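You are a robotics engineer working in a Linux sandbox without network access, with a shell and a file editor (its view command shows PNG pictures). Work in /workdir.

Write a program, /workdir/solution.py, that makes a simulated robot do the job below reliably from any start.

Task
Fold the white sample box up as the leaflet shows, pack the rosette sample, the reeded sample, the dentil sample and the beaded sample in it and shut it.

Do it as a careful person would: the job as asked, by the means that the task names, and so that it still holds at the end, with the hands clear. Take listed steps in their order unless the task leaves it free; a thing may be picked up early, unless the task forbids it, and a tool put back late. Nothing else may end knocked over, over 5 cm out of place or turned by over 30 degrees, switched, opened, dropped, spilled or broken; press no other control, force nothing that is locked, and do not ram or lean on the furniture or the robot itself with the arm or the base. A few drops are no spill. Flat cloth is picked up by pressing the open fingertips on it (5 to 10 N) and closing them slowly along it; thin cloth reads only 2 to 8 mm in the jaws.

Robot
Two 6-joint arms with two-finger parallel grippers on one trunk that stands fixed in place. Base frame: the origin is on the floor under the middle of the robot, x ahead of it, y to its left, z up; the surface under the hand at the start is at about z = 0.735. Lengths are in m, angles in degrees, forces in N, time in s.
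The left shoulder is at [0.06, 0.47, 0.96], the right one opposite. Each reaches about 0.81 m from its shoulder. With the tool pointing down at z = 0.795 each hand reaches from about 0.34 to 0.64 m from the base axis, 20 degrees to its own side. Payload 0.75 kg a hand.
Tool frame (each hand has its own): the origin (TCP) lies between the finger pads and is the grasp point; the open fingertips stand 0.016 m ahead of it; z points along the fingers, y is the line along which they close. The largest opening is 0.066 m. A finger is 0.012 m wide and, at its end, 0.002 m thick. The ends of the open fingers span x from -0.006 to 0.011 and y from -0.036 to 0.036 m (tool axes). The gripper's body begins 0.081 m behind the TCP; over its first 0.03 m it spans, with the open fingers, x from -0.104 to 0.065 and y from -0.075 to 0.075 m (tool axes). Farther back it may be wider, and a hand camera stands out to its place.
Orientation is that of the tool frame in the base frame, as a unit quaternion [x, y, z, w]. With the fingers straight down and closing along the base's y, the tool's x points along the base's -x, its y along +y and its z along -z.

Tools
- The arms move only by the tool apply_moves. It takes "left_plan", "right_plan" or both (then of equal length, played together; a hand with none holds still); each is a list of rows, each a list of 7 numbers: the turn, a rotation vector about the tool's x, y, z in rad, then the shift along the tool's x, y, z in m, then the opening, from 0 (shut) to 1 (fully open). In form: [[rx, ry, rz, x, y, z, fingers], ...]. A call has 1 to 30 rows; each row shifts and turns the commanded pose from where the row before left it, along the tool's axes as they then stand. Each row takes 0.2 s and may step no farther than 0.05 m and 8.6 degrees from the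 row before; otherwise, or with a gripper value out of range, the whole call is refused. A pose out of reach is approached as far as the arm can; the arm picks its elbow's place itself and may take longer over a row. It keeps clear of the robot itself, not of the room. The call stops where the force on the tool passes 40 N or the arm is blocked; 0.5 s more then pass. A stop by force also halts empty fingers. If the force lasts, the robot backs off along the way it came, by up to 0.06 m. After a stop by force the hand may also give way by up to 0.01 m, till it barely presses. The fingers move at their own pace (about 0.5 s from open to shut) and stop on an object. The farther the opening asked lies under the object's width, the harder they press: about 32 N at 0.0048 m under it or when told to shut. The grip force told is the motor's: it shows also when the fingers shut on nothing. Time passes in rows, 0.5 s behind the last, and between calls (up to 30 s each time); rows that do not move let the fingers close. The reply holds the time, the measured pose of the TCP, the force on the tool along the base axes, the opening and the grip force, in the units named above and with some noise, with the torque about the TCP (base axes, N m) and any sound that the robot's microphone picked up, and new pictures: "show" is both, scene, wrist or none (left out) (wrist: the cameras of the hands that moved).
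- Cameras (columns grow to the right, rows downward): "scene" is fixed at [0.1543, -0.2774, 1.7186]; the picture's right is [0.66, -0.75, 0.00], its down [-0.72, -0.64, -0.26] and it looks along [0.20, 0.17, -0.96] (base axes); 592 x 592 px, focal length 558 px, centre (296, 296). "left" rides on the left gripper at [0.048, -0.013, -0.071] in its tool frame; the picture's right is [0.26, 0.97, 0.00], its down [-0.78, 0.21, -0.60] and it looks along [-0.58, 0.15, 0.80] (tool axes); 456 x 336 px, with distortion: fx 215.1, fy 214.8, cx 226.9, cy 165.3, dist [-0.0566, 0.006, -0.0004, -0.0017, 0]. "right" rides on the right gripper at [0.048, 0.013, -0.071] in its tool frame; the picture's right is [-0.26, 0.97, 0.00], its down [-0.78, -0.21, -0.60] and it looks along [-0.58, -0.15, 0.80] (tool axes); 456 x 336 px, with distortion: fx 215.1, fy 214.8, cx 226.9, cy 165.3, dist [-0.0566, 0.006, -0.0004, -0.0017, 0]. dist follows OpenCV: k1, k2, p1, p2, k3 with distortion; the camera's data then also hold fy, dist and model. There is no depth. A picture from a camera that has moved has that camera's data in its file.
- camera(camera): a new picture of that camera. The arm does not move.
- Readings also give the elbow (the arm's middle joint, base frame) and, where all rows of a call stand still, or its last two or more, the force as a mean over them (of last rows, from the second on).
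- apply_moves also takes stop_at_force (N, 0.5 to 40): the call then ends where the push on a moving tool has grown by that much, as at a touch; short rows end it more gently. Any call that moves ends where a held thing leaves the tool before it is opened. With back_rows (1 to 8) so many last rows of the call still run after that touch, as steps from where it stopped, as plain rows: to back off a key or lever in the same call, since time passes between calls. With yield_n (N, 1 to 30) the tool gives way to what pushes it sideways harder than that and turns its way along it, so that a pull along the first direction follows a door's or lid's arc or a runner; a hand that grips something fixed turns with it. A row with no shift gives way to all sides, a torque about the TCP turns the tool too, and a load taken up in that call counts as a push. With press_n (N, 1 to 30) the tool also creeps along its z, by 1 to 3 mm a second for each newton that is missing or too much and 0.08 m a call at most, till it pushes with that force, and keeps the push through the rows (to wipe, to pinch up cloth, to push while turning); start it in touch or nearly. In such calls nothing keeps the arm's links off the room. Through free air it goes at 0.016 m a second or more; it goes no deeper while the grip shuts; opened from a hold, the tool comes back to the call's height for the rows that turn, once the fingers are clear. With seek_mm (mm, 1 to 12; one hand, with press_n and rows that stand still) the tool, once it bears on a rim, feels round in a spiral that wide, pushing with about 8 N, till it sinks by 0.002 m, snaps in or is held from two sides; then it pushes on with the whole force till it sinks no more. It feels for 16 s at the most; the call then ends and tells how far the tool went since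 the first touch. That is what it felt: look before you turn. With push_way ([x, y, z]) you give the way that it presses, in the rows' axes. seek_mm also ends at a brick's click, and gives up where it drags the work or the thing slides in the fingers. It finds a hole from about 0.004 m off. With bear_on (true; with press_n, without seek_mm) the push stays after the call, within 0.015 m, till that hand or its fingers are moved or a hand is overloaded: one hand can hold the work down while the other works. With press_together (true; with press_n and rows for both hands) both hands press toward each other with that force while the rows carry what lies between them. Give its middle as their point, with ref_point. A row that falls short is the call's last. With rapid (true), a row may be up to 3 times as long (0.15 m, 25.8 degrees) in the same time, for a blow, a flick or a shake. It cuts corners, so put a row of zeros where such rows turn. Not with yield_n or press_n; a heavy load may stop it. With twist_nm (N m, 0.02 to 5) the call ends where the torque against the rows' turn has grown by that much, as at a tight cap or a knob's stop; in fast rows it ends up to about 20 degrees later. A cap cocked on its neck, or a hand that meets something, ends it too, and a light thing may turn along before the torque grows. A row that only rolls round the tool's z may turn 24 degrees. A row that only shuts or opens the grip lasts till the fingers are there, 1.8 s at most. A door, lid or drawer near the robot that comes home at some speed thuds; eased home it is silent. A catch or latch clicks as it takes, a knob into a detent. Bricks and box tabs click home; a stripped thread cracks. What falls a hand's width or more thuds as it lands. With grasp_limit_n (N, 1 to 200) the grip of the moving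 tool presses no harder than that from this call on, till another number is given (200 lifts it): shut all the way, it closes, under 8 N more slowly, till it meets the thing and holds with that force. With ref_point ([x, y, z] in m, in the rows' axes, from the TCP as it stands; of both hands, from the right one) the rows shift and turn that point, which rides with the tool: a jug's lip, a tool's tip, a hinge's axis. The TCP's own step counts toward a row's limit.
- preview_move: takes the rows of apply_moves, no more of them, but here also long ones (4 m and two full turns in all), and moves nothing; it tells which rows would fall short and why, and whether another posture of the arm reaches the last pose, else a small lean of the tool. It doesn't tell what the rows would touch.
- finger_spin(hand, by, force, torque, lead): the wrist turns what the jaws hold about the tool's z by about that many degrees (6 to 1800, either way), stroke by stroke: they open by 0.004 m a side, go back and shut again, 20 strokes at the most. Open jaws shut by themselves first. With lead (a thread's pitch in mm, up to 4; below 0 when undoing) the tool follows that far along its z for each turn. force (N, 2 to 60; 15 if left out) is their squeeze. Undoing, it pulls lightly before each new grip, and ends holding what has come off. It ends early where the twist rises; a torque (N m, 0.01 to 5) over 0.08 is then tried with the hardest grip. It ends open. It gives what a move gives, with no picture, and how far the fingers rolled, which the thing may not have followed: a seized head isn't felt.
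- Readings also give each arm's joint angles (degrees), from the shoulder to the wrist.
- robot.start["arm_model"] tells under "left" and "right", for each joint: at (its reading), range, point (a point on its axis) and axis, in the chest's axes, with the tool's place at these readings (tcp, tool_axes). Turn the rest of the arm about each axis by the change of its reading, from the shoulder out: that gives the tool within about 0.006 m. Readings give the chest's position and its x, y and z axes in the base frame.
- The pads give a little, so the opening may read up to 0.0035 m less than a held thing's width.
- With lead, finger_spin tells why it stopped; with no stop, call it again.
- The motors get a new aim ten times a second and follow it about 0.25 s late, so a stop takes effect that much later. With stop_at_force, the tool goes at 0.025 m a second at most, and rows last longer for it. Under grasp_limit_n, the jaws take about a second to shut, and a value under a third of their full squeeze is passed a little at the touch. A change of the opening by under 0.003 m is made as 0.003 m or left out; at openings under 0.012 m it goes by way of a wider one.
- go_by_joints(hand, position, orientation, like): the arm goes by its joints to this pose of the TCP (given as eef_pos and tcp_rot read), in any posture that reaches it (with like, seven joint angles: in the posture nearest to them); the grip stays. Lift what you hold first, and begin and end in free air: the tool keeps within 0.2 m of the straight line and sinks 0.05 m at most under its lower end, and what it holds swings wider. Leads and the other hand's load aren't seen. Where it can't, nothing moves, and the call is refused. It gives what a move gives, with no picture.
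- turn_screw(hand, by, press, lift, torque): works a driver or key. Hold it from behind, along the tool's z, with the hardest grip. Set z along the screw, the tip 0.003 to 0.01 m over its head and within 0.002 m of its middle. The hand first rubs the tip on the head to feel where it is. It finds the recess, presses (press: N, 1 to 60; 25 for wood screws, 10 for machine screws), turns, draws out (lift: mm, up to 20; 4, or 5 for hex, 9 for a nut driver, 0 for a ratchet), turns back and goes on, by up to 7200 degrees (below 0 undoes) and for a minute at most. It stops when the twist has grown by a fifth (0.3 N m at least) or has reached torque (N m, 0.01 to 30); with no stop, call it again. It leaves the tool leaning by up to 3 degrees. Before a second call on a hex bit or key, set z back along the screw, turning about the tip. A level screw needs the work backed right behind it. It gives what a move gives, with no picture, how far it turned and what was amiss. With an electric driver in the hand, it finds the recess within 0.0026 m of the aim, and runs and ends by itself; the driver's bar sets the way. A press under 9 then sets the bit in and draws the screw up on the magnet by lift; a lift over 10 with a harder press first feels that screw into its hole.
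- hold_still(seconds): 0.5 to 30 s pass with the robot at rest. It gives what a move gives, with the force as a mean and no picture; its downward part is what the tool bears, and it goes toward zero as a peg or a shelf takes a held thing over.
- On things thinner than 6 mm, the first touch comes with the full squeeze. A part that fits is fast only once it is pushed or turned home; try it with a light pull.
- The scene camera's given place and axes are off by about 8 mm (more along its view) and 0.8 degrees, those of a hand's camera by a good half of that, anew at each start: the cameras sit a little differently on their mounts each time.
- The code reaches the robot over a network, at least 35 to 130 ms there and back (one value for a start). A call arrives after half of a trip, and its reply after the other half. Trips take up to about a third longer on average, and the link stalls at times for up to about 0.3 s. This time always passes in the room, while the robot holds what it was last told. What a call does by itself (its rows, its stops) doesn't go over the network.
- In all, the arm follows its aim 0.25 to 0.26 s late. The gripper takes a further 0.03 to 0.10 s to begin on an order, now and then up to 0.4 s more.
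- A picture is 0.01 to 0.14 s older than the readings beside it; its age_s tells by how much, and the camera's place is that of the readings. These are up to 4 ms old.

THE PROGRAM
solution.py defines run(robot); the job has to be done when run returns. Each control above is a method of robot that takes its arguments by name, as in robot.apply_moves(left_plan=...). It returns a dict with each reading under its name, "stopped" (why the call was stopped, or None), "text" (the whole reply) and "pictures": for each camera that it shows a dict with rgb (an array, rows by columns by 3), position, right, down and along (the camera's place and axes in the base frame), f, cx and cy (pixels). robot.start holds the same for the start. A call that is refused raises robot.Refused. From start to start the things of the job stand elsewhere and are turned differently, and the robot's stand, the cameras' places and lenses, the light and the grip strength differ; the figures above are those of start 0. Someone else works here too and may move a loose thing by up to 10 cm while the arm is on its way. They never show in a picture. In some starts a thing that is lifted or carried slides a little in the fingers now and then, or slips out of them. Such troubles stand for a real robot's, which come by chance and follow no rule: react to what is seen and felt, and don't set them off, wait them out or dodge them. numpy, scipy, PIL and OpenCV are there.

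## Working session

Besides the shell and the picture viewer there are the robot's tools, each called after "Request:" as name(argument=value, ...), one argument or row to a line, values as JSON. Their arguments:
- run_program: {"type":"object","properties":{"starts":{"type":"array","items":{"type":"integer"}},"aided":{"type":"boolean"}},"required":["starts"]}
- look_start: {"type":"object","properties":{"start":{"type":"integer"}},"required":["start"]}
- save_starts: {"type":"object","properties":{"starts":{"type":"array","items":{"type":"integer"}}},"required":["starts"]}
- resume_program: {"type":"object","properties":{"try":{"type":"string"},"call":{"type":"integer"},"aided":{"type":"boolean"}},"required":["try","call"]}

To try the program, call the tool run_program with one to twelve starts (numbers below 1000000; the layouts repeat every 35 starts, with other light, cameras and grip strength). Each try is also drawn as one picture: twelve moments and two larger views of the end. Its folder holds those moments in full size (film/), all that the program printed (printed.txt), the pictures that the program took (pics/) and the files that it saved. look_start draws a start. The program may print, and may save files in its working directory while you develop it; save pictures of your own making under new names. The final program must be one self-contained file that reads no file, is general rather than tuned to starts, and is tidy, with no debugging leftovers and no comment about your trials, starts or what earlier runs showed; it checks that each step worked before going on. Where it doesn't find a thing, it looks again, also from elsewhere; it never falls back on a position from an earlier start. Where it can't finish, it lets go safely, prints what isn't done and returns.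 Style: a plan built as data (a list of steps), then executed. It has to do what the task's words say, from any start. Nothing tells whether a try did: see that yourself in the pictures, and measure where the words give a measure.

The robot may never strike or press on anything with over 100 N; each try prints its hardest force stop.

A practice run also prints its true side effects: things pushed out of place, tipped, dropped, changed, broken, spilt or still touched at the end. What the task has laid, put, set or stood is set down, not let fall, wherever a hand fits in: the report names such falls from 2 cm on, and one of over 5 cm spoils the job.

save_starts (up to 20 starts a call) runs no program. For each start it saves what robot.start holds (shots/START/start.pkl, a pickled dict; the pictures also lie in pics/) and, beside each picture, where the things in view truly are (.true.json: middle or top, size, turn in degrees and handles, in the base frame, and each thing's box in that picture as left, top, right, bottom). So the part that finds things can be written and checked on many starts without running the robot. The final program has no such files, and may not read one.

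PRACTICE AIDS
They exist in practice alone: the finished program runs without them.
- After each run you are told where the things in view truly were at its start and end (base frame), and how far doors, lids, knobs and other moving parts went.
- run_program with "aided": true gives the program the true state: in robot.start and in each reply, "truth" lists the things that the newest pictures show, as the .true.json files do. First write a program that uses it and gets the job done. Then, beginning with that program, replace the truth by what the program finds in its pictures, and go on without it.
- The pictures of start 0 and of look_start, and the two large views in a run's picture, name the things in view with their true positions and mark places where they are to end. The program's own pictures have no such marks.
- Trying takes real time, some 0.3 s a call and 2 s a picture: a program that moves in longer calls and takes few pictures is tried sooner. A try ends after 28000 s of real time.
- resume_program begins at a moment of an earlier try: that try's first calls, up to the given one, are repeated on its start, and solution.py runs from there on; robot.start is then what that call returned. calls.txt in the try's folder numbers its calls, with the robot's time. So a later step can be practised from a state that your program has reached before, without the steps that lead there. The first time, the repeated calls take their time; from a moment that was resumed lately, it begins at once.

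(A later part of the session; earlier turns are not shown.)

Request:
run_program(
  starts=[146,149,154,168,170,171,172,173,174,140],
)

```text
start 146: the program ran to its end; ended at 1659 s after 795 calls; force stops 0; side effects: none; picture: runs/055_start146/film.png
truly, at the start (base frame, m): white sample box middle [0.287, 0.162, 0.736], turned -77.0 degrees; rosette sample middle [0.429, -0.117, 0.748], turned 168.0 degrees; white sample box inside top [0.289, 0.163, 0.738], turned -77.0 degrees; reeded sample middle [0.341, -0.098, 0.748], turned 172.0 degrees; dentil sample middle [0.411, -0.199, 0.748], turned 163.0 degrees; beaded sample middle [0.324, -0.18, 0.748], turned 171.0 degrees; white sample box right side middle [0.312, 0.05, 0.736], turned to 0.0 degrees (shut 90.0, open 0.0); white sample box right back ear middle [0.405, 0.071, 0.736], turned to 0.0 degrees (shut 90.0, open 0.0); sample tray middle [0.376, -0.149, 0.741], turned 168.0 degrees; white sample box back wall middle [0.38, 0.183, 0.736], turned to -0.0 degrees (shut 90.0, open 0.0); white sample box right front ear middle [0.217, 0.029, 0.736], turned to -0.0 degrees (shut 90.0, open 0.0); white sample box right lid wing middle [0.494, 0.102, 0.736], turned to 0.0 degrees (shut 90.0, open 0.0); white sample box front wall middle [0.194, 0.141, 0.736], turned to -0.0 degrees (shut 90.0, open 0.0); white sample box lid middle [0.468, 0.203, 0.736], turned to -0.0 degrees (shut 90.0, open 0.0); white sample box wall top middle [0.168, 0.136, 0.736], turned to -0.0 degrees (shut 90.0, open 0.0); white sample box left side middle [0.262, 0.275, 0.736], turned to 0.0 degrees (shut 90.0, open 0.0)
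truly, at the end (base frame, m): white sample box back wall middle [0.366, 0.156, 0.76], turned to 87.3 degrees (shut 90.0, open 0.0); sample tray middle [0.379, -0.15, 0.741], turned 168.0 degrees; white sample box lid middle [0.364, 0.09, 0.784], turned to 92.4 degrees (shut 90.0, open 0.0); white sample box left lid wing middle [0.277, 0.089, 0.766], turned to 89.2 degrees (shut 90.0, open 0.0); white sample box left side middle [0.272, 0.085, 0.76], turned to 89.2 degrees (shut 90.0, open 0.0); white sample box right side middle [0.456, 0.08, 0.76], turned to 89.2 degrees (shut 90.0, open 0.0); white sample box wall top middle [0.362, 0.014, 0.784], turned to 78.8 degrees (shut 90.0, open 0.0); white sample box inner wall middle [0.362, 0.018, 0.762], turned to 100.2 degrees (shut 90.0, open 0.0); white sample box front wall middle [0.362, 0.011, 0.76], turned to 89.5 degrees (shut 90.0, open 0.0)
truly, parts that move: white sample box right side turns from 90 (shut) to 0 (open) degrees: 0 at the start, 0 to 146.4 on the way, 89.2 at the end; white sample box right back ear turns from 90 (shut) to 0 (open) degrees: 0 at the start, -27.7 to 145 on the way, 89.4 at the end; white sample box back wall turns from 90 (shut) to 0 (open) degrees: -0 at the start, -0.9 to 90.5 on the way, 87.3 at the end; white sample box right front ear turns from 90 (shut) to 0 (open) degrees: -0 at the start, -27.7 to 146.5 on the way, 89.6 at the end; white sample box right lid wing turns from 90 (shut) to 0 (open) degrees: 0 at the start, 0 to 149.4 on the way, 88.7 at the end; white sample box front wall turns from 90 (shut) to 0 (open) degrees: -0 at the start, -1.2 to 90.6 on the way, 89.5 at the end; white sample box lid turns from 90 (shut) to 0 (open) degrees: -0 at the start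, -1.5 to 92.4 on the way, 92.4 at the end; white sample box wall top turns from 90 (shut) to 0 (open) degrees: -0 at the start, -0.5 to 81.1 on the way, 78.8 at the end
The box is folded, packed and shut.

start 149: the program ran to its end; ended at 1672 s after 797 calls; force stops 0; side effects: none; picture: runs/055_start149/film.png
truly, at the start (base frame, m): white sample box middle [0.328, 0.186, 0.736], turned -109.0 degrees; rosette sample middle [0.285, -0.105, 0.748], turned -49.0 degrees; white sample box inside top [0.33, 0.186, 0.738], turned -109.0 degrees; reeded sample middle [0.344, -0.173, 0.748], turned -45.0 degrees; dentil sample middle [0.349, -0.05, 0.748], turned -54.0 degrees; beaded sample middle [0.408, -0.118, 0.748], turned -46.0 degrees; white sample box left back ear middle [0.455, 0.264, 0.736], turned to 0.0 degrees (shut 90.0, open 0.0); white sample box left side middle [0.366, 0.295, 0.736], turned to 0.0 degrees (shut 90.0, open 0.0); white sample box back wall middle [0.418, 0.155, 0.736], turned to -0.0 degrees (shut 90.0, open 0.0); white sample box left lid wing middle [0.54, 0.223, 0.736], turned to 0.0 degrees (shut 90.0, open 0.0); white sample box lid middle [0.503, 0.125, 0.736], turned to 0.0 degrees (shut 90.0, open 0.0); white sample box left front ear middle [0.274, 0.327, 0.736], turned to -0.0 degrees (shut 90.0, open 0.0); white sample box front wall middle [0.238, 0.218, 0.736], turned to -0.0 degrees (shut 90.0, open 0.0); white sample box wall top middle [0.213, 0.226, 0.736], turned to -0.0 degrees (shut 90.0, open 0.0); white sample box right back ear middle [0.38, 0.047, 0.736], turned to 0.0 degrees (shut 90.0, open 0.0); white sample box right side middle [0.29, 0.078, 0.736], turned to 0.0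 degrees (shut 90.0, open 0.0)
truly, at the end (base frame, m): white sample box back wall middle [0.347, 0.192, 0.76], turned to 87.3 degrees (shut 90.0, open 0.0); white sample box lid middle [0.347, 0.126, 0.783], turned to 92.9 degrees (shut 90.0, open 0.0); white sample box left lid wing middle [0.26, 0.123, 0.765], turned to 88.0 degrees (shut 90.0, open 0.0); white sample box left side middle [0.255, 0.119, 0.76], turned to 89.5 degrees (shut 90.0, open 0.0); sample tray middle [0.345, -0.117, 0.741], turned -50.0 degrees; white sample box right side middle [0.439, 0.119, 0.76], turned to 89.6 degrees (shut 90.0, open 0.0); white sample box wall top middle [0.347, 0.05, 0.783], turned to 93.0 degrees (shut 90.0, open 0.0); white sample box inner wall middle [0.347, 0.054, 0.76], turned to 86.2 degrees (shut 90.0, open 0.0)
truly, parts that move: white sample box left back ear turns from 90 (shut) to 0 (open) degrees: 0 at the start, -21.2 to 147.2 on the way, 89.4 at the end; white sample box left side turns from 90 (shut) to 0 (open) degrees: 0 at the start, 0 to 144.1 on the way, 89.5 at the end; white sample box back wall turns from 90 (shut) to 0 (open) degrees: -0 at the start, -1.2 to 90.5 on the way, 87.3 at the end; white sample box left lid wing turns from 90 (shut) to 0 (open) degrees: 0 at the start, -0.5 to 149.1 on the way, 88 at the end; white sample box lid turns from 90 (shut) to 0 (open) degrees: 0 at the start, -4.3 to 92.9 on the way, 92.9 at the end; white sample box left front ear turns from 90 (shut) to 0 (open) degrees: -0 at the start, -21.3 to 146.5 on the way, 89.6 at the end; white sample box front wall turns from 90 (shut) to 0 (open) degrees: -0 at the start, -0.9 to 90.5 on the way, 89.4 at the end; white sample box wall top turns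 from 90 (shut) to 0 (open) degrees: -0 at the start, -0.5 to 97.5 on the way, 93 at the end
The box is folded, packed and shut.

start 154: the program ran to its end; ended at 931 s after 448 calls; force stops 1, the hardest at 40 N; side effects: sample tray was pushed out of place; picture: runs/055_start154/film.png
truly, at the start (base frame, m): white sample box middle [0.454, 0.181, 0.736], turned 14.0 degrees; rosette sample middle [0.535, -0.224, 0.748], turned 63.0 degrees; white sample box inside top [0.454, 0.183, 0.738], turned 14.0 degrees; reeded sample middle [0.575, -0.143, 0.748], turned 67.0 degrees; dentil sample middle [0.46, -0.186, 0.748], turned 58.0 degrees; beaded sample middle [0.5, -0.106, 0.748], turned 66.0 degrees; white sample box left side middle [0.342, 0.153, 0.736], turned to 0.0 degrees (shut 90.0, open 0.0); white sample box left front ear middle [0.366, 0.059, 0.736], turned to -0.0 degrees (shut 90.0, open 0.0); white sample box left back ear middle [0.32, 0.245, 0.736], turned to 0.0 degrees (shut 90.0, open 0.0); sample tray middle [0.517, -0.165, 0.741], turned 63.0 degrees; white sample box front wall middle [0.477, 0.089, 0.736], turned to -0.0 degrees (shut 90.0, open 0.0); white sample box wall top middle [0.483, 0.063, 0.736], turned to -0.0 degrees (shut 90.0, open 0.0); white sample box inner wall middle [0.49, 0.037, 0.736], turned to 0.0 degrees (shut 90.0, open 0.0); white sample box back wall middle [0.431, 0.274, 0.736], turned to -0.0 degrees (shut 90.0, open 0.0); white sample box left lid wing middle [0.307, 0.339, 0.736], turned to 0.0 degrees (shut 90.0, open 0.0); white sample box right side middle [0.566, 0.209, 0.736], turned to 0.0 degrees (shut 90.0, open 0.0)
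truly, at the end (base frame, m): white sample box middle [0.356, -0.01, 0.737], turned 0.0 degrees; rosette sample middle [0.439, -0.482, 0.748], turned 63.0 degrees; white sample box inside top [0.356, -0.008, 0.738], turned 0.0 degrees; reeded sample middle [0.48, -0.402, 0.748], turned 67.0 degrees; dentil sample middle [0.364, -0.444, 0.748], turned 58.0 degrees; beaded sample middle [0.405, -0.364, 0.748], turned 66.0 degrees; white sample box lid flap middle [0.358, 0.261, 0.737], turned to 0.1 degrees (shut 90.0, open 0.0); white sample box lid middle [0.358, 0.175, 0.737], turned to 0.0 degrees (shut 90.0, open 0.0); white sample box inner wall middle [0.355, -0.159, 0.737], turned to 0.1 degrees (shut 90.0, open 0.0); white sample box left lid wing middle [0.253, 0.179, 0.737], turned to 0.8 degrees (shut 90.0, open 0.0); sample tray middle [0.422, -0.423, 0.741], turned 63.0 degrees; white sample box wall top middle [0.355, -0.132, 0.737], turned to -0.0 degrees (shut 90.0, open 0.0); white sample box right lid wing middle [0.462, 0.177, 0.737], turned to 0.4 degrees (shut 90.0, open 0.0); white sample box front wall middle [0.356, -0.105, 0.737], turned to -0.0 degrees (shut 90.0, open 0.0); white sample box left front ear middle [0.291, -0.079, 0.762], turned to 87.2 degrees (shut 90.0, open 0.0); white sample box left back ear middle [0.259, 0.085, 0.759], turned to -10.5 degrees (shut 90.0, open 0.0)
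truly, parts that move: white sample box left side turns from 90 (shut) to 0 (open) degrees: 0 at the start, 0 to 145.7 on the way, 85.2 at the end; white sample box left front ear turns from 90 (shut) to 0 (open) degrees: -0 at the start, -26.2 to 146.5 on the way, 87.2 at the end; white sample box left back ear turns from 90 (shut) to 0 (open) degrees: 0 at the start, -26.2 to 0.3 on the way, -10.5 at the end; white sample box front wall turns from 90 (shut) to 0 (open) degrees: -0 at the start, -0.6 to 0.3 on the way, -0 at the end; white sample box wall top turns from 90 (shut) to 0 (open) degrees: -0 at the start, -0.4 to 0.5 on the way, -0 at the end; white sample box inner wall turns from 90 (shut) to 0 (open) degrees: 0 at the start, 0 to 0.8 on the way, 0.1 at the end; white sample box back wall turns from 90 (shut) to 0 (open) degrees: -0 at the start, -0.7 to 0.2 on the way, -0 at the end; white sample box left lid wing turns from 90 (shut) to 0 (open) degrees: 0 at the start, 0 to 1.1 on the way, 0.8 at the end
fold in the left back ear: the jaws read 7 mm in place of 3
fold in the left back ear: the jaws read 0 mm in place of 3
fold in the left back ear: the jaws read 1 mm in place of 3
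Not done: fold in the left back ear; start the front wall; loosen the front wall's creases; stand the front wall up; roll the front wall over; lock the front wall's tabs; get at the lid's edge; raise the back wall; fold the right wing; fold the left wing; fold the lid's flap; pack the rosette sample; pack the reeded sample; pack the dentil sample; pack the beaded sample; shut the box; make room for the tray; put the tray back

start 168: the program ran to its end; ended at 1646 s after 788 calls; force stops 0; side effects: none; picture: runs/055_start168/film.png
truly, at the start (base frame, m): white sample box middle [0.432, 0.167, 0.736], turned -9.0 degrees; rosette sample middle [0.441, -0.24, 0.748], turned 92.0 degrees; white sample box inside top [0.432, 0.169, 0.738], turned -9.0 degrees; reeded sample middle [0.439, -0.15, 0.748], turned 96.0 degrees; dentil sample middle [0.357, -0.242, 0.748], turned 87.0 degrees; beaded sample middle [0.355, -0.152, 0.748], turned 95.0 degrees; white sample box left front ear middle [0.303, 0.089, 0.736], turned to -0.0 degrees (shut 90.0, open 0.0); sample tray middle [0.398, -0.196, 0.741], turned 92.0 degrees; white sample box left side middle [0.318, 0.185, 0.736], turned to 0.0 degrees (shut 90.0, open 0.0); white sample box front wall middle [0.417, 0.073, 0.736], turned to -0.0 degrees (shut 90.0, open 0.0); white sample box wall top middle [0.413, 0.047, 0.736], turned to -0.0 degrees (shut 90.0, open 0.0); white sample box inner wall middle [0.409, 0.021, 0.736], turned to 0.0 degrees (shut 90.0, open 0.0); white sample box left back ear middle [0.333, 0.278, 0.736], turned to 0.0 degrees (shut 90.0, open 0.0); white sample box back wall middle [0.446, 0.262, 0.736], turned to -0.0 degrees (shut 90.0, open 0.0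); white sample box right front ear middle [0.531, 0.054, 0.736], turned to -0.0 degrees (shut 90.0, open 0.0); white sample box right side middle [0.546, 0.15, 0.736], turned to 0.0 degrees (shut 90.0, open 0.0)
truly, at the end (base frame, m): white sample box middle [0.347, 0.035, 0.736], turned -1.0 degrees; sample tray middle [0.399, -0.201, 0.741], turned 91.0 degrees; white sample box back wall middle [0.348, 0.107, 0.76], turned to 87.3 degrees (shut 90.0, open 0.0); white sample box wall top middle [0.345, -0.034, 0.784], turned to 87.0 degrees (shut 90.0, open 0.0); white sample box lid middle [0.347, 0.042, 0.783], turned to 92.7 degrees (shut 90.0, open 0.0); white sample box front wall middle [0.345, -0.037, 0.76], turned to 89.4 degrees (shut 90.0, open 0.0); white sample box inner wall middle [0.346, -0.03, 0.761], turned to 92.1 degrees (shut 90.0, open 0.0); white sample box lid flap middle [0.346, -0.025, 0.764], turned to 86.8 degrees (shut 90.0, open 0.0); white sample box left lid wing middle [0.26, 0.04, 0.766], turned to 89.2 degrees (shut 90.0, open 0.0); white sample box left side middle [0.255, 0.036, 0.76], turned to 89.2 degrees (shut 90.0, open 0.0); white sample box right side middle [0.439, 0.033, 0.76], turned to 89.2 degrees (shut 90.0, open 0.0)
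truly, parts that move: white sample box left front ear turns from 90 (shut) to 0 (open) degrees: -0 at the start, -23.4 to 146.6 on the way, 89.6 at the end; white sample box left side turns from 90 (shut) to 0 (open) degrees: 0 at the start, 0 to 144.6 on the way, 89.2 at the end; white sample box front wall turns from 90 (shut) to 0 (open) degrees: -0 at the start, -1 to 90.6 on the way, 89.4 at the end; white sample box wall top turns from 90 (shut) to 0 (open) degrees: -0 at the start, -0.5 to 89.9 on the way, 87 at the end; white sample box inner wall turns from 90 (shut) to 0 (open) degrees: 0 at the start, 0 to 125.8 on the way, 92.1 at the end; white sample box left back ear turns from 90 (shut) to 0 (open) degrees: 0 at the start, -23.4 to 146.1 on the way, 89.4 at the end; white sample box back wall turns from 90 (shut) to 0 (open) degrees: -0 at the start, -0.7 to 90.5 on the way, 87.3 at the end; white sample box right front ear turns from 90 (shut) to 0 (open) degrees: -0 at the start, -29.1 to 144.2 on the way, 89.6 at the end
The box is folded, packed and shut.

start 170: the program ran to its end; ended at 1694 s after 815 calls; force stops 0; side effects: none; picture: runs/055_start170/film.png
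truly, at the start (base frame, m): white sample box middle [0.333, 0.149, 0.736], turned -10.0 degrees; rosette sample middle [0.388, -0.24, 0.748], turned 152.0 degrees; white sample box inside top [0.333, 0.151, 0.738], turned -10.0 degrees; reeded sample middle [0.308, -0.198, 0.748], turned 156.0 degrees; dentil sample middle [0.348, -0.314, 0.748], turned 147.0 degrees; beaded sample middle [0.269, -0.272, 0.748], turned 155.0 degrees; white sample box front wall middle [0.316, 0.055, 0.736], turned to -0.0 degrees (shut 90.0, open 0.0); sample tray middle [0.328, -0.256, 0.741], turned 152.0 degrees; white sample box wall top middle [0.312, 0.029, 0.736], turned to -0.0 degrees (shut 90.0, open 0.0); white sample box inner wall middle [0.307, 0.003, 0.736], turned to 0.0 degrees (shut 90.0, open 0.0); white sample box right front ear middle [0.429, 0.033, 0.736], turned to -0.0 degrees (shut 90.0, open 0.0); white sample box right side middle [0.446, 0.129, 0.736], turned to 0.0 degrees (shut 90.0, open 0.0); white sample box left front ear middle [0.203, 0.073, 0.736], turned to -0.0 degrees (shut 90.0, open 0.0); white sample box left side middle [0.219, 0.169, 0.736], turned to 0.0 degrees (shut 90.0, open 0.0); white sample box back wall middle [0.349, 0.243, 0.736], turned to -0.0 degrees (shut 90.0, open 0.0); white sample box right back ear middle [0.462, 0.223, 0.736], turned to 0.0 degrees (shut 90.0, open 0.0)
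truly, at the end (base frame, m): white sample box middle [0.352, -0.025, 0.736], turned 0.0 degrees; rosette sample middle [0.308, 0.009, 0.747], turned -165.0 degrees; white sample box inside top [0.352, -0.024, 0.738], turned 0.0 degrees; reeded sample middle [0.401, 0.003, 0.747], turned -90.0 degrees; dentil sample middle [0.306, -0.05, 0.747], turned -91.0 degrees; beaded sample middle [0.358, -0.048, 0.747], turned -91.0 degrees; sample tray middle [0.33, -0.26, 0.741], turned 151.0 degrees; white sample box wall top middle [0.352, -0.094, 0.784], turned to 85.3 degrees (shut 90.0, open 0.0); white sample box front wall middle [0.351, -0.097, 0.76], turned to 89.4 degrees (shut 90.0, open 0.0); white sample box inner wall middle [0.352, -0.09, 0.761], turned to 93.8 degrees (shut 90.0, open 0.0); white sample box lid flap middle [0.352, -0.086, 0.764], turned to 86.8 degrees (shut 90.0, open 0.0); white sample box left front ear middle [0.289, -0.093, 0.76], turned to 89.6 degrees (shut 90.0, open 0.0); white sample box back wall middle [0.353, 0.047, 0.76], turned to 87.3 degrees (shut 90.0, open 0.0); white sample box left back ear middle [0.287, 0.044, 0.76], turned to 89.4 degrees (shut 90.0, open 0.0); white sample box lid middle [0.352, -0.018, 0.784], turned to 92.7 degrees (shut 90.0, open 0.0); white sample box right back ear middle [0.418, 0.043, 0.76], turned to 89.4 degrees (shut 90.0, open 0.0)
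truly, parts that move: white sample box front wall turns from 90 (shut) to 0 (open) degrees: -0 at the start, -1.2 to 90.6 on the way, 89.4 at the end; white sample box wall top turns from 90 (shut) to 0 (open) degrees: -0 at the start, -0.6 to 87.6 on the way, 85.3 at the end; white sample box inner wall turns from 90 (shut) to 0 (open) degrees: 0 at the start, 0 to 131 on the way, 93.8 at the end; white sample box right front ear turns from 90 (shut) to 0 (open) degrees: -0 at the start, -25 to 145.2 on the way, 89.6 at the end; white sample box right side turns from 90 (shut) to 0 (open) degrees: 0 at the start, 0 to 145.1 on the way, 89.2 at the end; white sample box left front ear turns from 90 (shut) to 0 (open) degrees: -0 at the start, -30 to 147.1 on the way, 89.6 at the end; white sample box left side turns from 90 (shut) to 0 (open) degrees: 0 at the start, 0 to 147.2 on the way, 89.2 at the end; white sample box back wall turns from 90 (shut) to 0 (open) degrees: -0 at the start, -1 to 90.6 on the way, 87.3 at the end
The box is folded, packed and shut.

start 171: the program ran to its end; ended at 1618 s after 760 calls; force stops 0; side effects: none; picture: runs/055_start171/film.png
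truly, at the start (base frame, m): white sample box middle [0.35, 0.092, 0.736], turned -70.0 degrees; rosette sample middle [0.351, -0.181, 0.748], turned -60.0 degrees; white sample box inside top [0.352, 0.093, 0.738], turned -70.0 degrees; reeded sample middle [0.396, -0.259, 0.748], turned -56.0 degrees; dentil sample middle [0.424, -0.139, 0.748], turned -65.0 degrees; beaded sample middle [0.469, -0.217, 0.748], turned -57.0 degrees; sample tray middle [0.41, -0.199, 0.741], turned -60.0 degrees; white sample box front wall middle [0.261, 0.06, 0.736], turned to -0.0 degrees (shut 90.0, open 0.0); white sample box back wall middle [0.44, 0.124, 0.736], turned to -0.0 degrees (shut 90.0, open 0.0); white sample box right side middle [0.389, -0.016, 0.736], turned to 0.0 degrees (shut 90.0, open 0.0); white sample box left side middle [0.312, 0.201, 0.736], turned to 0.0 degrees (shut 90.0, open 0.0); white sample box wall top middle [0.235, 0.051, 0.736], turned to -0.0 degrees (shut 90.0, open 0.0); white sample box inner wall middle [0.21, 0.043, 0.736], turned to 0.0 degrees (shut 90.0, open 0.0); white sample box right front ear middle [0.297, -0.049, 0.736], turned to -0.0 degrees (shut 90.0, open 0.0); white sample box left front ear middle [0.22, 0.168, 0.736], turned to -0.0 degrees (shut 90.0, open 0.0); white sample box right back ear middle [0.478, 0.016, 0.736], turned to 0.0 degrees (shut 90.0, open 0.0)
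truly, at the end (base frame, m): sample tray middle [0.416, -0.203, 0.741], turned -61.0 degrees; white sample box back wall middle [0.362, 0.105, 0.76], turned to 87.3 degrees (shut 90.0, open 0.0); white sample box lid middle [0.361, 0.039, 0.783], turned to 92.7 degrees (shut 90.0, open 0.0); white sample box wall top middle [0.359, -0.037, 0.784], turned to 86.7 degrees (shut 90.0, open 0.0); white sample box front wall middle [0.359, -0.04, 0.76], turned to 89.4 degrees (shut 90.0, open 0.0); white sample box left lid wing middle [0.273, 0.039, 0.766], turned to 88.8 degrees (shut 90.0, open 0.0); white sample box inner wall middle [0.359, -0.033, 0.761], turned to 92.4 degrees (shut 90.0, open 0.0); white sample box left side middle [0.269, 0.034, 0.76], turned to 89.2 degrees (shut 90.0, open 0.0); white sample box right side middle [0.452, 0.03, 0.76], turned to 89.2 degrees (shut 90.0, open 0.0)
truly, parts that move: white sample box front wall turns from 90 (shut) to 0 (open) degrees: -0 at the start, -1 to 90.7 on the way, 89.4 at the end; white sample box back wall turns from 90 (shut) to 0 (open) degrees: -0 at the start, -1.4 to 90.6 on the way, 87.3 at the end; white sample box right side turns from 90 (shut) to 0 (open) degrees: 0 at the start, 0 to 144.7 on the way, 89.2 at the end; white sample box left side turns from 90 (shut) to 0 (open) degrees: 0 at the start, 0 to 147 on the way, 89.2 at the end; white sample box wall top turns from 90 (shut) to 0 (open) degrees: -0 at the start, -0.4 to 89.8 on the way, 86.7 at the end; white sample box inner wall turns from 90 (shut) to 0 (open) degrees: 0 at the start, 0 to 128.4 on the way, 92.4 at the end; white sample box right front ear turns from 90 (shut) to 0 (open) degrees: -0 at the start, -23.4 to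 146.2 on the way, 89.6 at the end; white sample box left front ear turns from 90 (shut) to 0 (open) degrees: -0 at the start, -28.5 to 145.8 on the way, 89.6 at the end
The box is folded, packed and shut.

start 172: the program ran to its end; ended at 1669 s after 772 calls; force stops 1, the hardest at 40 N; side effects: none; picture: runs/055_start172/film.png
truly, at the start (base frame, m): white sample box middle [0.395, 0.126, 0.736], turned -11.0 degrees; rosette sample middle [0.457, -0.249, 0.748], turned 97.0 degrees; white sample box inside top [0.395, 0.127, 0.738], turned -11.0 degrees; reeded sample middle [0.445, -0.16, 0.748], turned 101.0 degrees; dentil sample middle [0.373, -0.26, 0.748], turned 92.0 degrees; beaded sample middle [0.362, -0.171, 0.748], turned 100.0 degrees; white sample box front wall middle [0.377, 0.032, 0.736], turned to -0.0 degrees (shut 90.0, open 0.0); white sample box wall top middle [0.372, 0.006, 0.736], turned to -0.0 degrees (shut 90.0, open 0.0); white sample box inner wall middle [0.367, -0.02, 0.736], turned to 0.0 degrees (shut 90.0, open 0.0); white sample box left front ear middle [0.263, 0.052, 0.736], turned to -0.0 degrees (shut 90.0, open 0.0); white sample box left side middle [0.282, 0.147, 0.736], turned to 0.0 degrees (shut 90.0, open 0.0); white sample box right front ear middle [0.489, 0.008, 0.736], turned to -0.0 degrees (shut 90.0, open 0.0); sample tray middle [0.409, -0.21, 0.741], turned 97.0 degrees; white sample box right side middle [0.508, 0.104, 0.736], turned to 0.0 degrees (shut 90.0, open 0.0); white sample box back wall middle [0.413, 0.219, 0.736], turned to -0.0 degrees (shut 90.0, open 0.0); white sample box left back ear middle [0.3, 0.24, 0.736], turned to 0.0 degrees (shut 90.0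, open 0.0)
truly, at the end (base frame, m): white sample box middle [0.347, 0.021, 0.736], turned -1.0 degrees; rosette sample middle [0.301, 0.059, 0.747], turned 142.0 degrees; white sample box inside top [0.347, 0.023, 0.738], turned -1.0 degrees; reeded sample middle [0.395, 0.052, 0.747], turned 89.0 degrees; dentil sample middle [0.302, 0.0, 0.747], turned 89.0 degrees; beaded sample middle [0.353, -0.004, 0.747], turned 90.0 degrees; sample tray middle [0.411, -0.217, 0.741], turned 97.0 degrees; white sample box back wall middle [0.348, 0.094, 0.76], turned to 87.3 degrees (shut 90.0, open 0.0); white sample box left back ear middle [0.283, 0.091, 0.76], turned to 89.4 degrees (shut 90.0, open 0.0); white sample box right back ear middle [0.413, 0.089, 0.76], turned to 89.4 degrees (shut 90.0, open 0.0); white sample box wall top middle [0.346, -0.047, 0.784], turned to 90.3 degrees (shut 90.0, open 0.0); white sample box front wall middle [0.346, -0.051, 0.76], turned to 89.4 degrees (shut 90.0, open 0.0); white sample box lid middle [0.347, 0.028, 0.783], turned to 92.9 degrees (shut 90.0, open 0.0); white sample box inner wall middle [0.346, -0.044, 0.76], turned to 89.9 degrees (shut 90.0, open 0.0); white sample box left front ear middle [0.284, -0.046, 0.76], turned to 89.6 degrees (shut 90.0, open 0.0); white sample box lid flap middle [0.347, -0.039, 0.764], turned to 85.6 degrees (shut 90.0, open 0.0)
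truly, parts that move: white sample box front wall turns from 90 (shut) to 0 (open) degrees: -0 at the start, -1.8 to 90.6 on the way, 89.4 at the end; white sample box wall top turns from 90 (shut) to 0 (open) degrees: -0 at the start, -0.5 to 97.4 on the way, 90.3 at the end; white sample box inner wall turns from 90 (shut) to 0 (open) degrees: 0 at the start, 0 to 109.6 on the way, 89.9 at the end; white sample box left front ear turns from 90 (shut) to 0 (open) degrees: -0 at the start, -24.2 to 145.9 on the way, 89.6 at the end; white sample box left side turns from 90 (shut) to 0 (open) degrees: 0 at the start, 0 to 144.9 on the way, 89.3 at the end; white sample box right front ear turns from 90 (shut) to 0 (open) degrees: -0 at the start, -28.1 to 146.1 on the way, 89.6 at the end; white sample box right side turns from 90 (shut) to 0 (open) degrees: 0 at the start, 0 to 146.7 on the way, 89.3 at the end; white sample box back wall turns from 90 (shut) to 0 (open) degrees: -0 at the start, -1.1 to 90.6 on the way, 87.3 at the end
The box is folded, packed and shut.

start 173: the program ran to its end; ended at 1702 s after 810 calls; force stops 0; side effects: none; picture: runs/055_start173/film.png
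truly, at the start (base frame, m): white sample box middle [0.358, 0.204, 0.736], turned -53.0 degrees; rosette sample middle [0.344, -0.195, 0.748], turned 72.0 degrees; white sample box inside top [0.359, 0.205, 0.738], turned -53.0 degrees; reeded sample middle [0.372, -0.109, 0.748], turned 76.0 degrees; dentil sample middle [0.264, -0.169, 0.748], turned 67.0 degrees; beaded sample middle [0.292, -0.083, 0.748], turned 75.0 degrees; white sample box front wall middle [0.282, 0.146, 0.736], turned to -0.0 degrees (shut 90.0, open 0.0); white sample box right side middle [0.428, 0.112, 0.736], turned to 0.0 degrees (shut 90.0, open 0.0); white sample box back wall middle [0.434, 0.261, 0.736], turned to -0.0 degrees (shut 90.0, open 0.0); white sample box wall top middle [0.261, 0.129, 0.736], turned to -0.0 degrees (shut 90.0, open 0.0); white sample box right front ear middle [0.35, 0.053, 0.736], turned to -0.0 degrees (shut 90.0, open 0.0); white sample box left side middle [0.288, 0.295, 0.736], turned to 0.0 degrees (shut 90.0, open 0.0); white sample box right back ear middle [0.503, 0.17, 0.736], turned to 0.0 degrees (shut 90.0, open 0.0); white sample box inner wall middle [0.24, 0.113, 0.736], turned to 0.0 degrees (shut 90.0, open 0.0); white sample box left front ear middle [0.211, 0.236, 0.736], turned to -0.0 degrees (shut 90.0, open 0.0); white sample box left back ear middle [0.363, 0.352, 0.736], turned to 0.0 degrees (shut 90.0, open 0.0)
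truly, at the end (base frame, m): white sample box back wall middle [0.35, 0.166, 0.76], turned to 87.3 degrees (shut 90.0, open 0.0); sample tray middle [0.32, -0.141, 0.741], turned 69.0 degrees; white sample box lid middle [0.35, 0.1, 0.783], turned to 92.9 degrees (shut 90.0, open 0.0); white sample box left lid wing middle [0.263, 0.096, 0.765], turned to 88.1 degrees (shut 90.0, open 0.0); white sample box left side middle [0.258, 0.092, 0.76], turned to 89.2 degrees (shut 90.0, open 0.0); white sample box right side middle [0.442, 0.094, 0.76], turned to 89.7 degrees (shut 90.0, open 0.0); white sample box wall top middle [0.351, 0.024, 0.784], turned to 89.6 degrees (shut 90.0, open 0.0); white sample box lid flap middle [0.351, 0.033, 0.764], turned to 86.6 degrees (shut 90.0, open 0.0); white sample box inner wall middle [0.351, 0.028, 0.76], turned to 89.5 degrees (shut 90.0, open 0.0); white sample box front wall middle [0.351, 0.021, 0.76], turned to 89.4 degrees (shut 90.0, open 0.0)
truly, parts that move: white sample box front wall turns from 90 (shut) to 0 (open) degrees: -0 at the start, -1.3 to 90.6 on the way, 89.4 at the end; white sample box right side turns from 90 (shut) to 0 (open) degrees: 0 at the start, 0 to 147.9 on the way, 89.7 at the end; white sample box back wall turns from 90 (shut) to 0 (open) degrees: -0 at the start, -1.2 to 90.5 on the way, 87.3 at the end; white sample box wall top turns from 90 (shut) to 0 (open) degrees: -0 at the start, -0.5 to 97.4 on the way, 89.6 at the end; white sample box right front ear turns from 90 (shut) to 0 (open) degrees: -0 at the start, -33.2 to 146.2 on the way, 89.6 at the end; white sample box left side turns from 90 (shut) to 0 (open) degrees: 0 at the start, 0 to 146.1 on the way, 89.2 at the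 end; white sample box right back ear turns from 90 (shut) to 0 (open) degrees: 0 at the start, -33.1 to 146 on the way, 89.4 at the end; white sample box inner wall turns from 90 (shut) to 0 (open) degrees: 0 at the start, 0 to 108.7 on the way, 89.5 at the end
The box is folded, packed and shut.

start 174: the program ran to its end; ended at 1165 s after 572 calls; force stops 0; side effects: sample tray was pushed out of place; picture: runs/055_start174/film.png
truly, at the start (base frame, m): white sample box middle [0.356, 0.064, 0.736], turned -63.0 degrees; rosette sample middle [0.442, -0.222, 0.748], turned -91.0 degrees; white sample box inside top [0.358, 0.065, 0.738], turned -63.0 degrees; reeded sample middle [0.44, -0.312, 0.748], turned -87.0 degrees; dentil sample middle [0.526, -0.224, 0.748], turned -96.0 degrees; beaded sample middle [0.524, -0.314, 0.748], turned -88.0 degrees; white sample box front wall middle [0.271, 0.021, 0.736], turned to -0.0 degrees (shut 90.0, open 0.0); white sample box right side middle [0.408, -0.039, 0.736], turned to 0.0 degrees (shut 90.0, open 0.0); white sample box back wall middle [0.441, 0.107, 0.736], turned to -0.0 degrees (shut 90.0, open 0.0); white sample box wall top middle [0.247, 0.009, 0.736], turned to -0.0 degrees (shut 90.0, open 0.0); white sample box right front ear middle [0.321, -0.082, 0.736], turned to -0.0 degrees (shut 90.0, open 0.0); white sample box left side middle [0.304, 0.167, 0.736], turned to 0.0 degrees (shut 90.0, open 0.0); white sample box right back ear middle [0.492, 0.004, 0.736], turned to 0.0 degrees (shut 90.0, open 0.0); white sample box inner wall middle [0.224, -0.003, 0.736], turned to -0.0 degrees (shut 90.0, open 0.0); white sample box left front ear middle [0.217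, 0.123, 0.736], turned to -0.0 degrees (shut 90.0, open 0.0); white sample box left back ear middle [0.389, 0.209, 0.736], turned to 0.0 degrees (shut 90.0, open 0.0)
truly, at the end (base frame, m): white sample box middle [0.373, 0.003, 0.736], turned 1.0 degrees; rosette sample middle [0.397, -0.378, 0.748], turned -92.0 degrees; white sample box inside top [0.372, 0.004, 0.738], turned 1.0 degrees; reeded sample middle [0.394, -0.468, 0.748], turned -88.0 degrees; dentil sample middle [0.481, -0.38, 0.748], turned -97.0 degrees; beaded sample middle [0.478, -0.47, 0.748], turned -89.0 degrees; white sample box lid flap middle [0.369, 0.273, 0.737], turned to 0.0 degrees (shut 90.0, open 0.0); white sample box lid middle [0.37, 0.188, 0.737], turned to 0.0 degrees (shut 90.0, open 0.0); white sample box left lid wing middle [0.265, 0.189, 0.737], turned to 0.2 degrees (shut 90.0, open 0.0); sample tray middle [0.438, -0.424, 0.741], turned -92.0 degrees; white sample box right lid wing middle [0.475, 0.192, 0.737], turned to 0.1 degrees (shut 90.0, open 0.0); white sample box wall top middle [0.374, -0.066, 0.784], turned to 89.1 degrees (shut 90.0, open 0.0); white sample box back wall middle [0.371, 0.098, 0.736], turned to 0.0 degrees (shut 90.0, open 0.0); white sample box front wall middle [0.374, -0.069, 0.76], turned to 89.4 degrees (shut 90.0, open 0.0); white sample box left back ear middle [0.306, 0.071, 0.76], turned to 87.2 degrees (shut 90.0, open 0.0); white sample box left front ear middle [0.311, -0.067, 0.76], turned to 89.6 degrees (shut 90.0, open 0.0)
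truly, parts that move: white sample box front wall turns from 90 (shut) to 0 (open) degrees: -0 at the start, -0.6 to 90.5 on the way, 89.4 at the end; white sample box right side turns from 90 (shut) to 0 (open) degrees: 0 at the start, 0 to 147.1 on the way, 89.6 at the end; white sample box back wall turns from 90 (shut) to 0 (open) degrees: -0 at the start, -1 to 0.3 on the way, 0 at the end; white sample box wall top turns from 90 (shut) to 0 (open) degrees: -0 at the start, -0.4 to 97.2 on the way, 89.1 at the end; white sample box right front ear turns from 90 (shut) to 0 (open) degrees: -0 at the start, -29.4 to 146.3 on the way, 89.6 at the end; white sample box left side turns from 90 (shut) to 0 (open) degrees: 0 at the start, 0 to 147 on the way, 89.3 at the end; white sample box right back ear turns from 90 (shut) to 0 (open) degrees: 0 at the start, -29.4 to 149.4 on the way, 87.3 at the end; white sample box inner wall turns from 90 (shut) to 0 (open) degrees: -0 at the start, -0 to 107.4 on the way, 90 at the end
lock the front wall's tabs: an arm can't get to its place
lock the front wall's tabs: an arm can't get to its place
lock the front wall's tabs: an arm can't get to its place
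Not done: lock the front wall's tabs; get at the lid's edge; raise the back wall; fold the right wing; fold the left wing; fold the lid's flap; pack the rosette sample; pack the reeded sample; pack the dentil sample; pack the beaded sample; shut the box; make room for the tray; put the tray back

start 140: the program ran to its end; ended at 1581 s after 773 calls; force stops 0; side effects: none; picture: runs/055_start140/film.png
truly, at the start (base frame, m): white sample box middle [0.292, 0.02, 0.736], turned -59.0 degrees; rosette sample middle [0.374, -0.35, 0.748], turned 7.0 degrees; white sample box inside top [0.293, 0.021, 0.738], turned -59.0 degrees; reeded sample middle [0.464, -0.339, 0.748], turned 11.0 degrees; dentil sample middle [0.364, -0.267, 0.748], turned 2.0 degrees; beaded sample middle [0.454, -0.256, 0.748], turned 10.0 degrees; white sample box front wall middle [0.21, -0.029, 0.736], turned to -0.0 degrees (shut 90.0, open 0.0); white sample box right side middle [0.352, -0.078, 0.736], turned to 0.0 degrees (shut 90.0, open 0.0); white sample box right front ear middle [0.269, -0.129, 0.736], turned to -0.0 degrees (shut 90.0, open 0.0); white sample box wall top middle [0.187, -0.043, 0.736], turned to -0.0 degrees (shut 90.0, open 0.0); white sample box inner wall middle [0.165, -0.057, 0.736], turned to 0.0 degrees (shut 90.0, open 0.0); white sample box back wall middle [0.373, 0.07, 0.736], turned to -0.0 degrees (shut 90.0, open 0.0); white sample box right back ear middle [0.432, -0.028, 0.736], turned to 0.0 degrees (shut 90.0, open 0.0); sample tray middle [0.414, -0.303, 0.741], turned 7.0 degrees; white sample box left side middle [0.232, 0.119, 0.736], turned to 0.0 degrees (shut 90.0, open 0.0); white sample box left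 front ear middle [0.149, 0.068, 0.736], turned to -0.0 degrees (shut 90.0, open 0.0)
truly, at the end (base frame, m): white sample box middle [0.35, -0.058, 0.736], turned -1.0 degrees; rosette sample middle [0.306, -0.023, 0.747], turned 51.0 degrees; white sample box inside top [0.35, -0.057, 0.738], turned -1.0 degrees; reeded sample middle [0.398, -0.027, 0.747], turned 90.0 degrees; dentil sample middle [0.304, -0.081, 0.747], turned 89.0 degrees; beaded sample middle [0.356, -0.081, 0.747], turned 90.0 degrees; sample tray middle [0.416, -0.306, 0.741], turned 7.0 degrees; white sample box wall top middle [0.35, -0.127, 0.784], turned to 87.3 degrees (shut 90.0, open 0.0); white sample box front wall middle [0.35, -0.13, 0.76], turned to 89.4 degrees (shut 90.0, open 0.0); white sample box inner wall middle [0.35, -0.123, 0.761], turned to 91.9 degrees (shut 90.0, open 0.0); white sample box lid flap middle [0.35, -0.118, 0.764], turned to 86.8 degrees (shut 90.0, open 0.0); white sample box left front ear middle [0.287, -0.126, 0.76], turned to 89.6 degrees (shut 90.0, open 0.0); white sample box lid middle [0.351, -0.051, 0.783], turned to 92.7 degrees (shut 90.0, open 0.0); white sample box left lid wing middle [0.263, -0.053, 0.766], turned to 88.0 degrees (shut 90.0, open 0.0); white sample box left side middle [0.259, -0.057, 0.76], turned to 89.2 degrees (shut 90.0, open 0.0); white sample box right lid wing middle [0.438, -0.055, 0.766], turned to 87.6 degrees (shut 90.0, open 0.0)
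truly, parts that move: white sample box front wall turns from 90 (shut) to 0 (open) degrees: -0 at the start, -1.7 to 90.6 on the way, 89.4 at the end; white sample box right side turns from 90 (shut) to 0 (open) degrees: 0 at the start, 0 to 146.8 on the way, 89.2 at the end; white sample box right front ear turns from 90 (shut) to 0 (open) degrees: -0 at the start, -27.9 to 145.9 on the way, 89.6 at the end; white sample box wall top turns from 90 (shut) to 0 (open) degrees: -0 at the start, -0.4 to 90.1 on the way, 87.3 at the end; white sample box inner wall turns from 90 (shut) to 0 (open) degrees: 0 at the start, 0 to 123.6 on the way, 91.9 at the end; white sample box back wall turns from 90 (shut) to 0 (open) degrees: -0 at the start, -0.6 to 90.5 on the way, 87.3 at the end; white sample box right back ear turns from 90 (shut) to 0 (open) degrees: 0 at the start, -27.9 to 149.9 on the way, 89.4 at the end; white sample box left side turns from 90 (shut) to 0 (open) degrees: 0 at the start, 0 to 145.7 on the way, 89.2 at the end
The box is folded, packed and shut.
```

```bash
cd /workdir; ls runs/055_start154 runs/055_start154/film; ls runs/055_start154/pics | tail -30; tail -75 runs/055_start154/calls.txt | cut -c1-260
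```

```text
runs/055_start154:
calls.txt
film
film.png
pics
printed.txt
solution.py

runs/055_start154/film:
00_0s.png
01_37s.png
02_74s.png
03_106s.png
04_151s.png
05_211s.png
06_328s.png
07_458s.png
08_599s.png
09_706s.png
10_838s.png
11_931s.png
363_left.json
363_left.png
370_right.json
370_right.png
384_right.json
384_right.png
388_right.json
388_right.png
394_left.json
394_left.png
407_left.json
407_left.png
413_right.json
413_right.png
426_right.json
426_right.png
442_right.json
442_right.png
448_left.json
448_left.png
460_left.json
460_left.png
472_right.json
472_right.png
480_left.json
480_left.png
489_right.json
489_right.png
495_left.json
495_left.png
374 755.8 s hold_still
375 756.0 s camera
376 760.9 s apply_moves
377 762.4 s apply_moves
378 764.1 s apply_moves
379 765.7 s hold_still
380 771.1 s apply_moves
381 783.7 s hold_still
382 785.9 s apply_moves
383 787.3 s apply_moves
384 788.5 s apply_moves
385 791.1 s apply_moves
386 792.1 s apply_moves
387 794.8 s apply_moves
388 798.0 s apply_moves
389 799.1 s hold_still
390 799.2 s camera
391 803.5 s apply_moves
392 804.9 s apply_moves
393 806.7 s apply_moves
394 809.1 s apply_moves
395 810.2 s hold_still
396 810.3 s camera
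397 815.7 s apply_moves
398 817.1 s apply_moves
399 819.9 s apply_moves
400 825.5 s apply_moves
401 838.1 s hold_still
402 840.5 s apply_moves
403 841.6 s apply_moves
404 842.9 s apply_moves
405 845.1 s apply_moves
406 846.2 s hold_still
407 846.3 s camera
408 851.3 s apply_moves
409 852.7 s apply_moves
410 853.5 s apply_moves
411 855.1 s hold_still
412 856.5 s apply_moves
413 857.7 s apply_moves
414 862.8 s apply_moves
415 863.8 s apply_moves
416 866.4 s apply_moves
417 869.6 s apply_moves
418 870.7 s hold_still
419 870.7 s camera
420 875.2 s apply_moves
421 876.6 s apply_moves
422 877.5 s apply_moves
423 879.2 s apply_moves
424 881.7 s apply_moves
425 882.8 s hold_still
426 882.9 s camera
427 886.3 s apply_moves
428 887.7 s apply_moves
429 890.5 s apply_moves
430 894.4 s apply_moves
431 895.6 s apply_moves
432 898.2 s apply_moves
433 901.4 s apply_moves
434 902.5 s hold_still
435 902.6 s camera
436 906.8 s apply_moves
437 908.2 s apply_moves
438 910.0 s apply_moves
439 912.4 s apply_moves
440 913.5 s hold_still
441 913.6 s camera
442 917.4 s apply_moves
443 918.8 s apply_moves
444 921.9 s apply_moves
445 923.4 s hold_still
446 927.3 s apply_moves
447 928.3 s apply_moves
448 930.9 s apply_moves
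```

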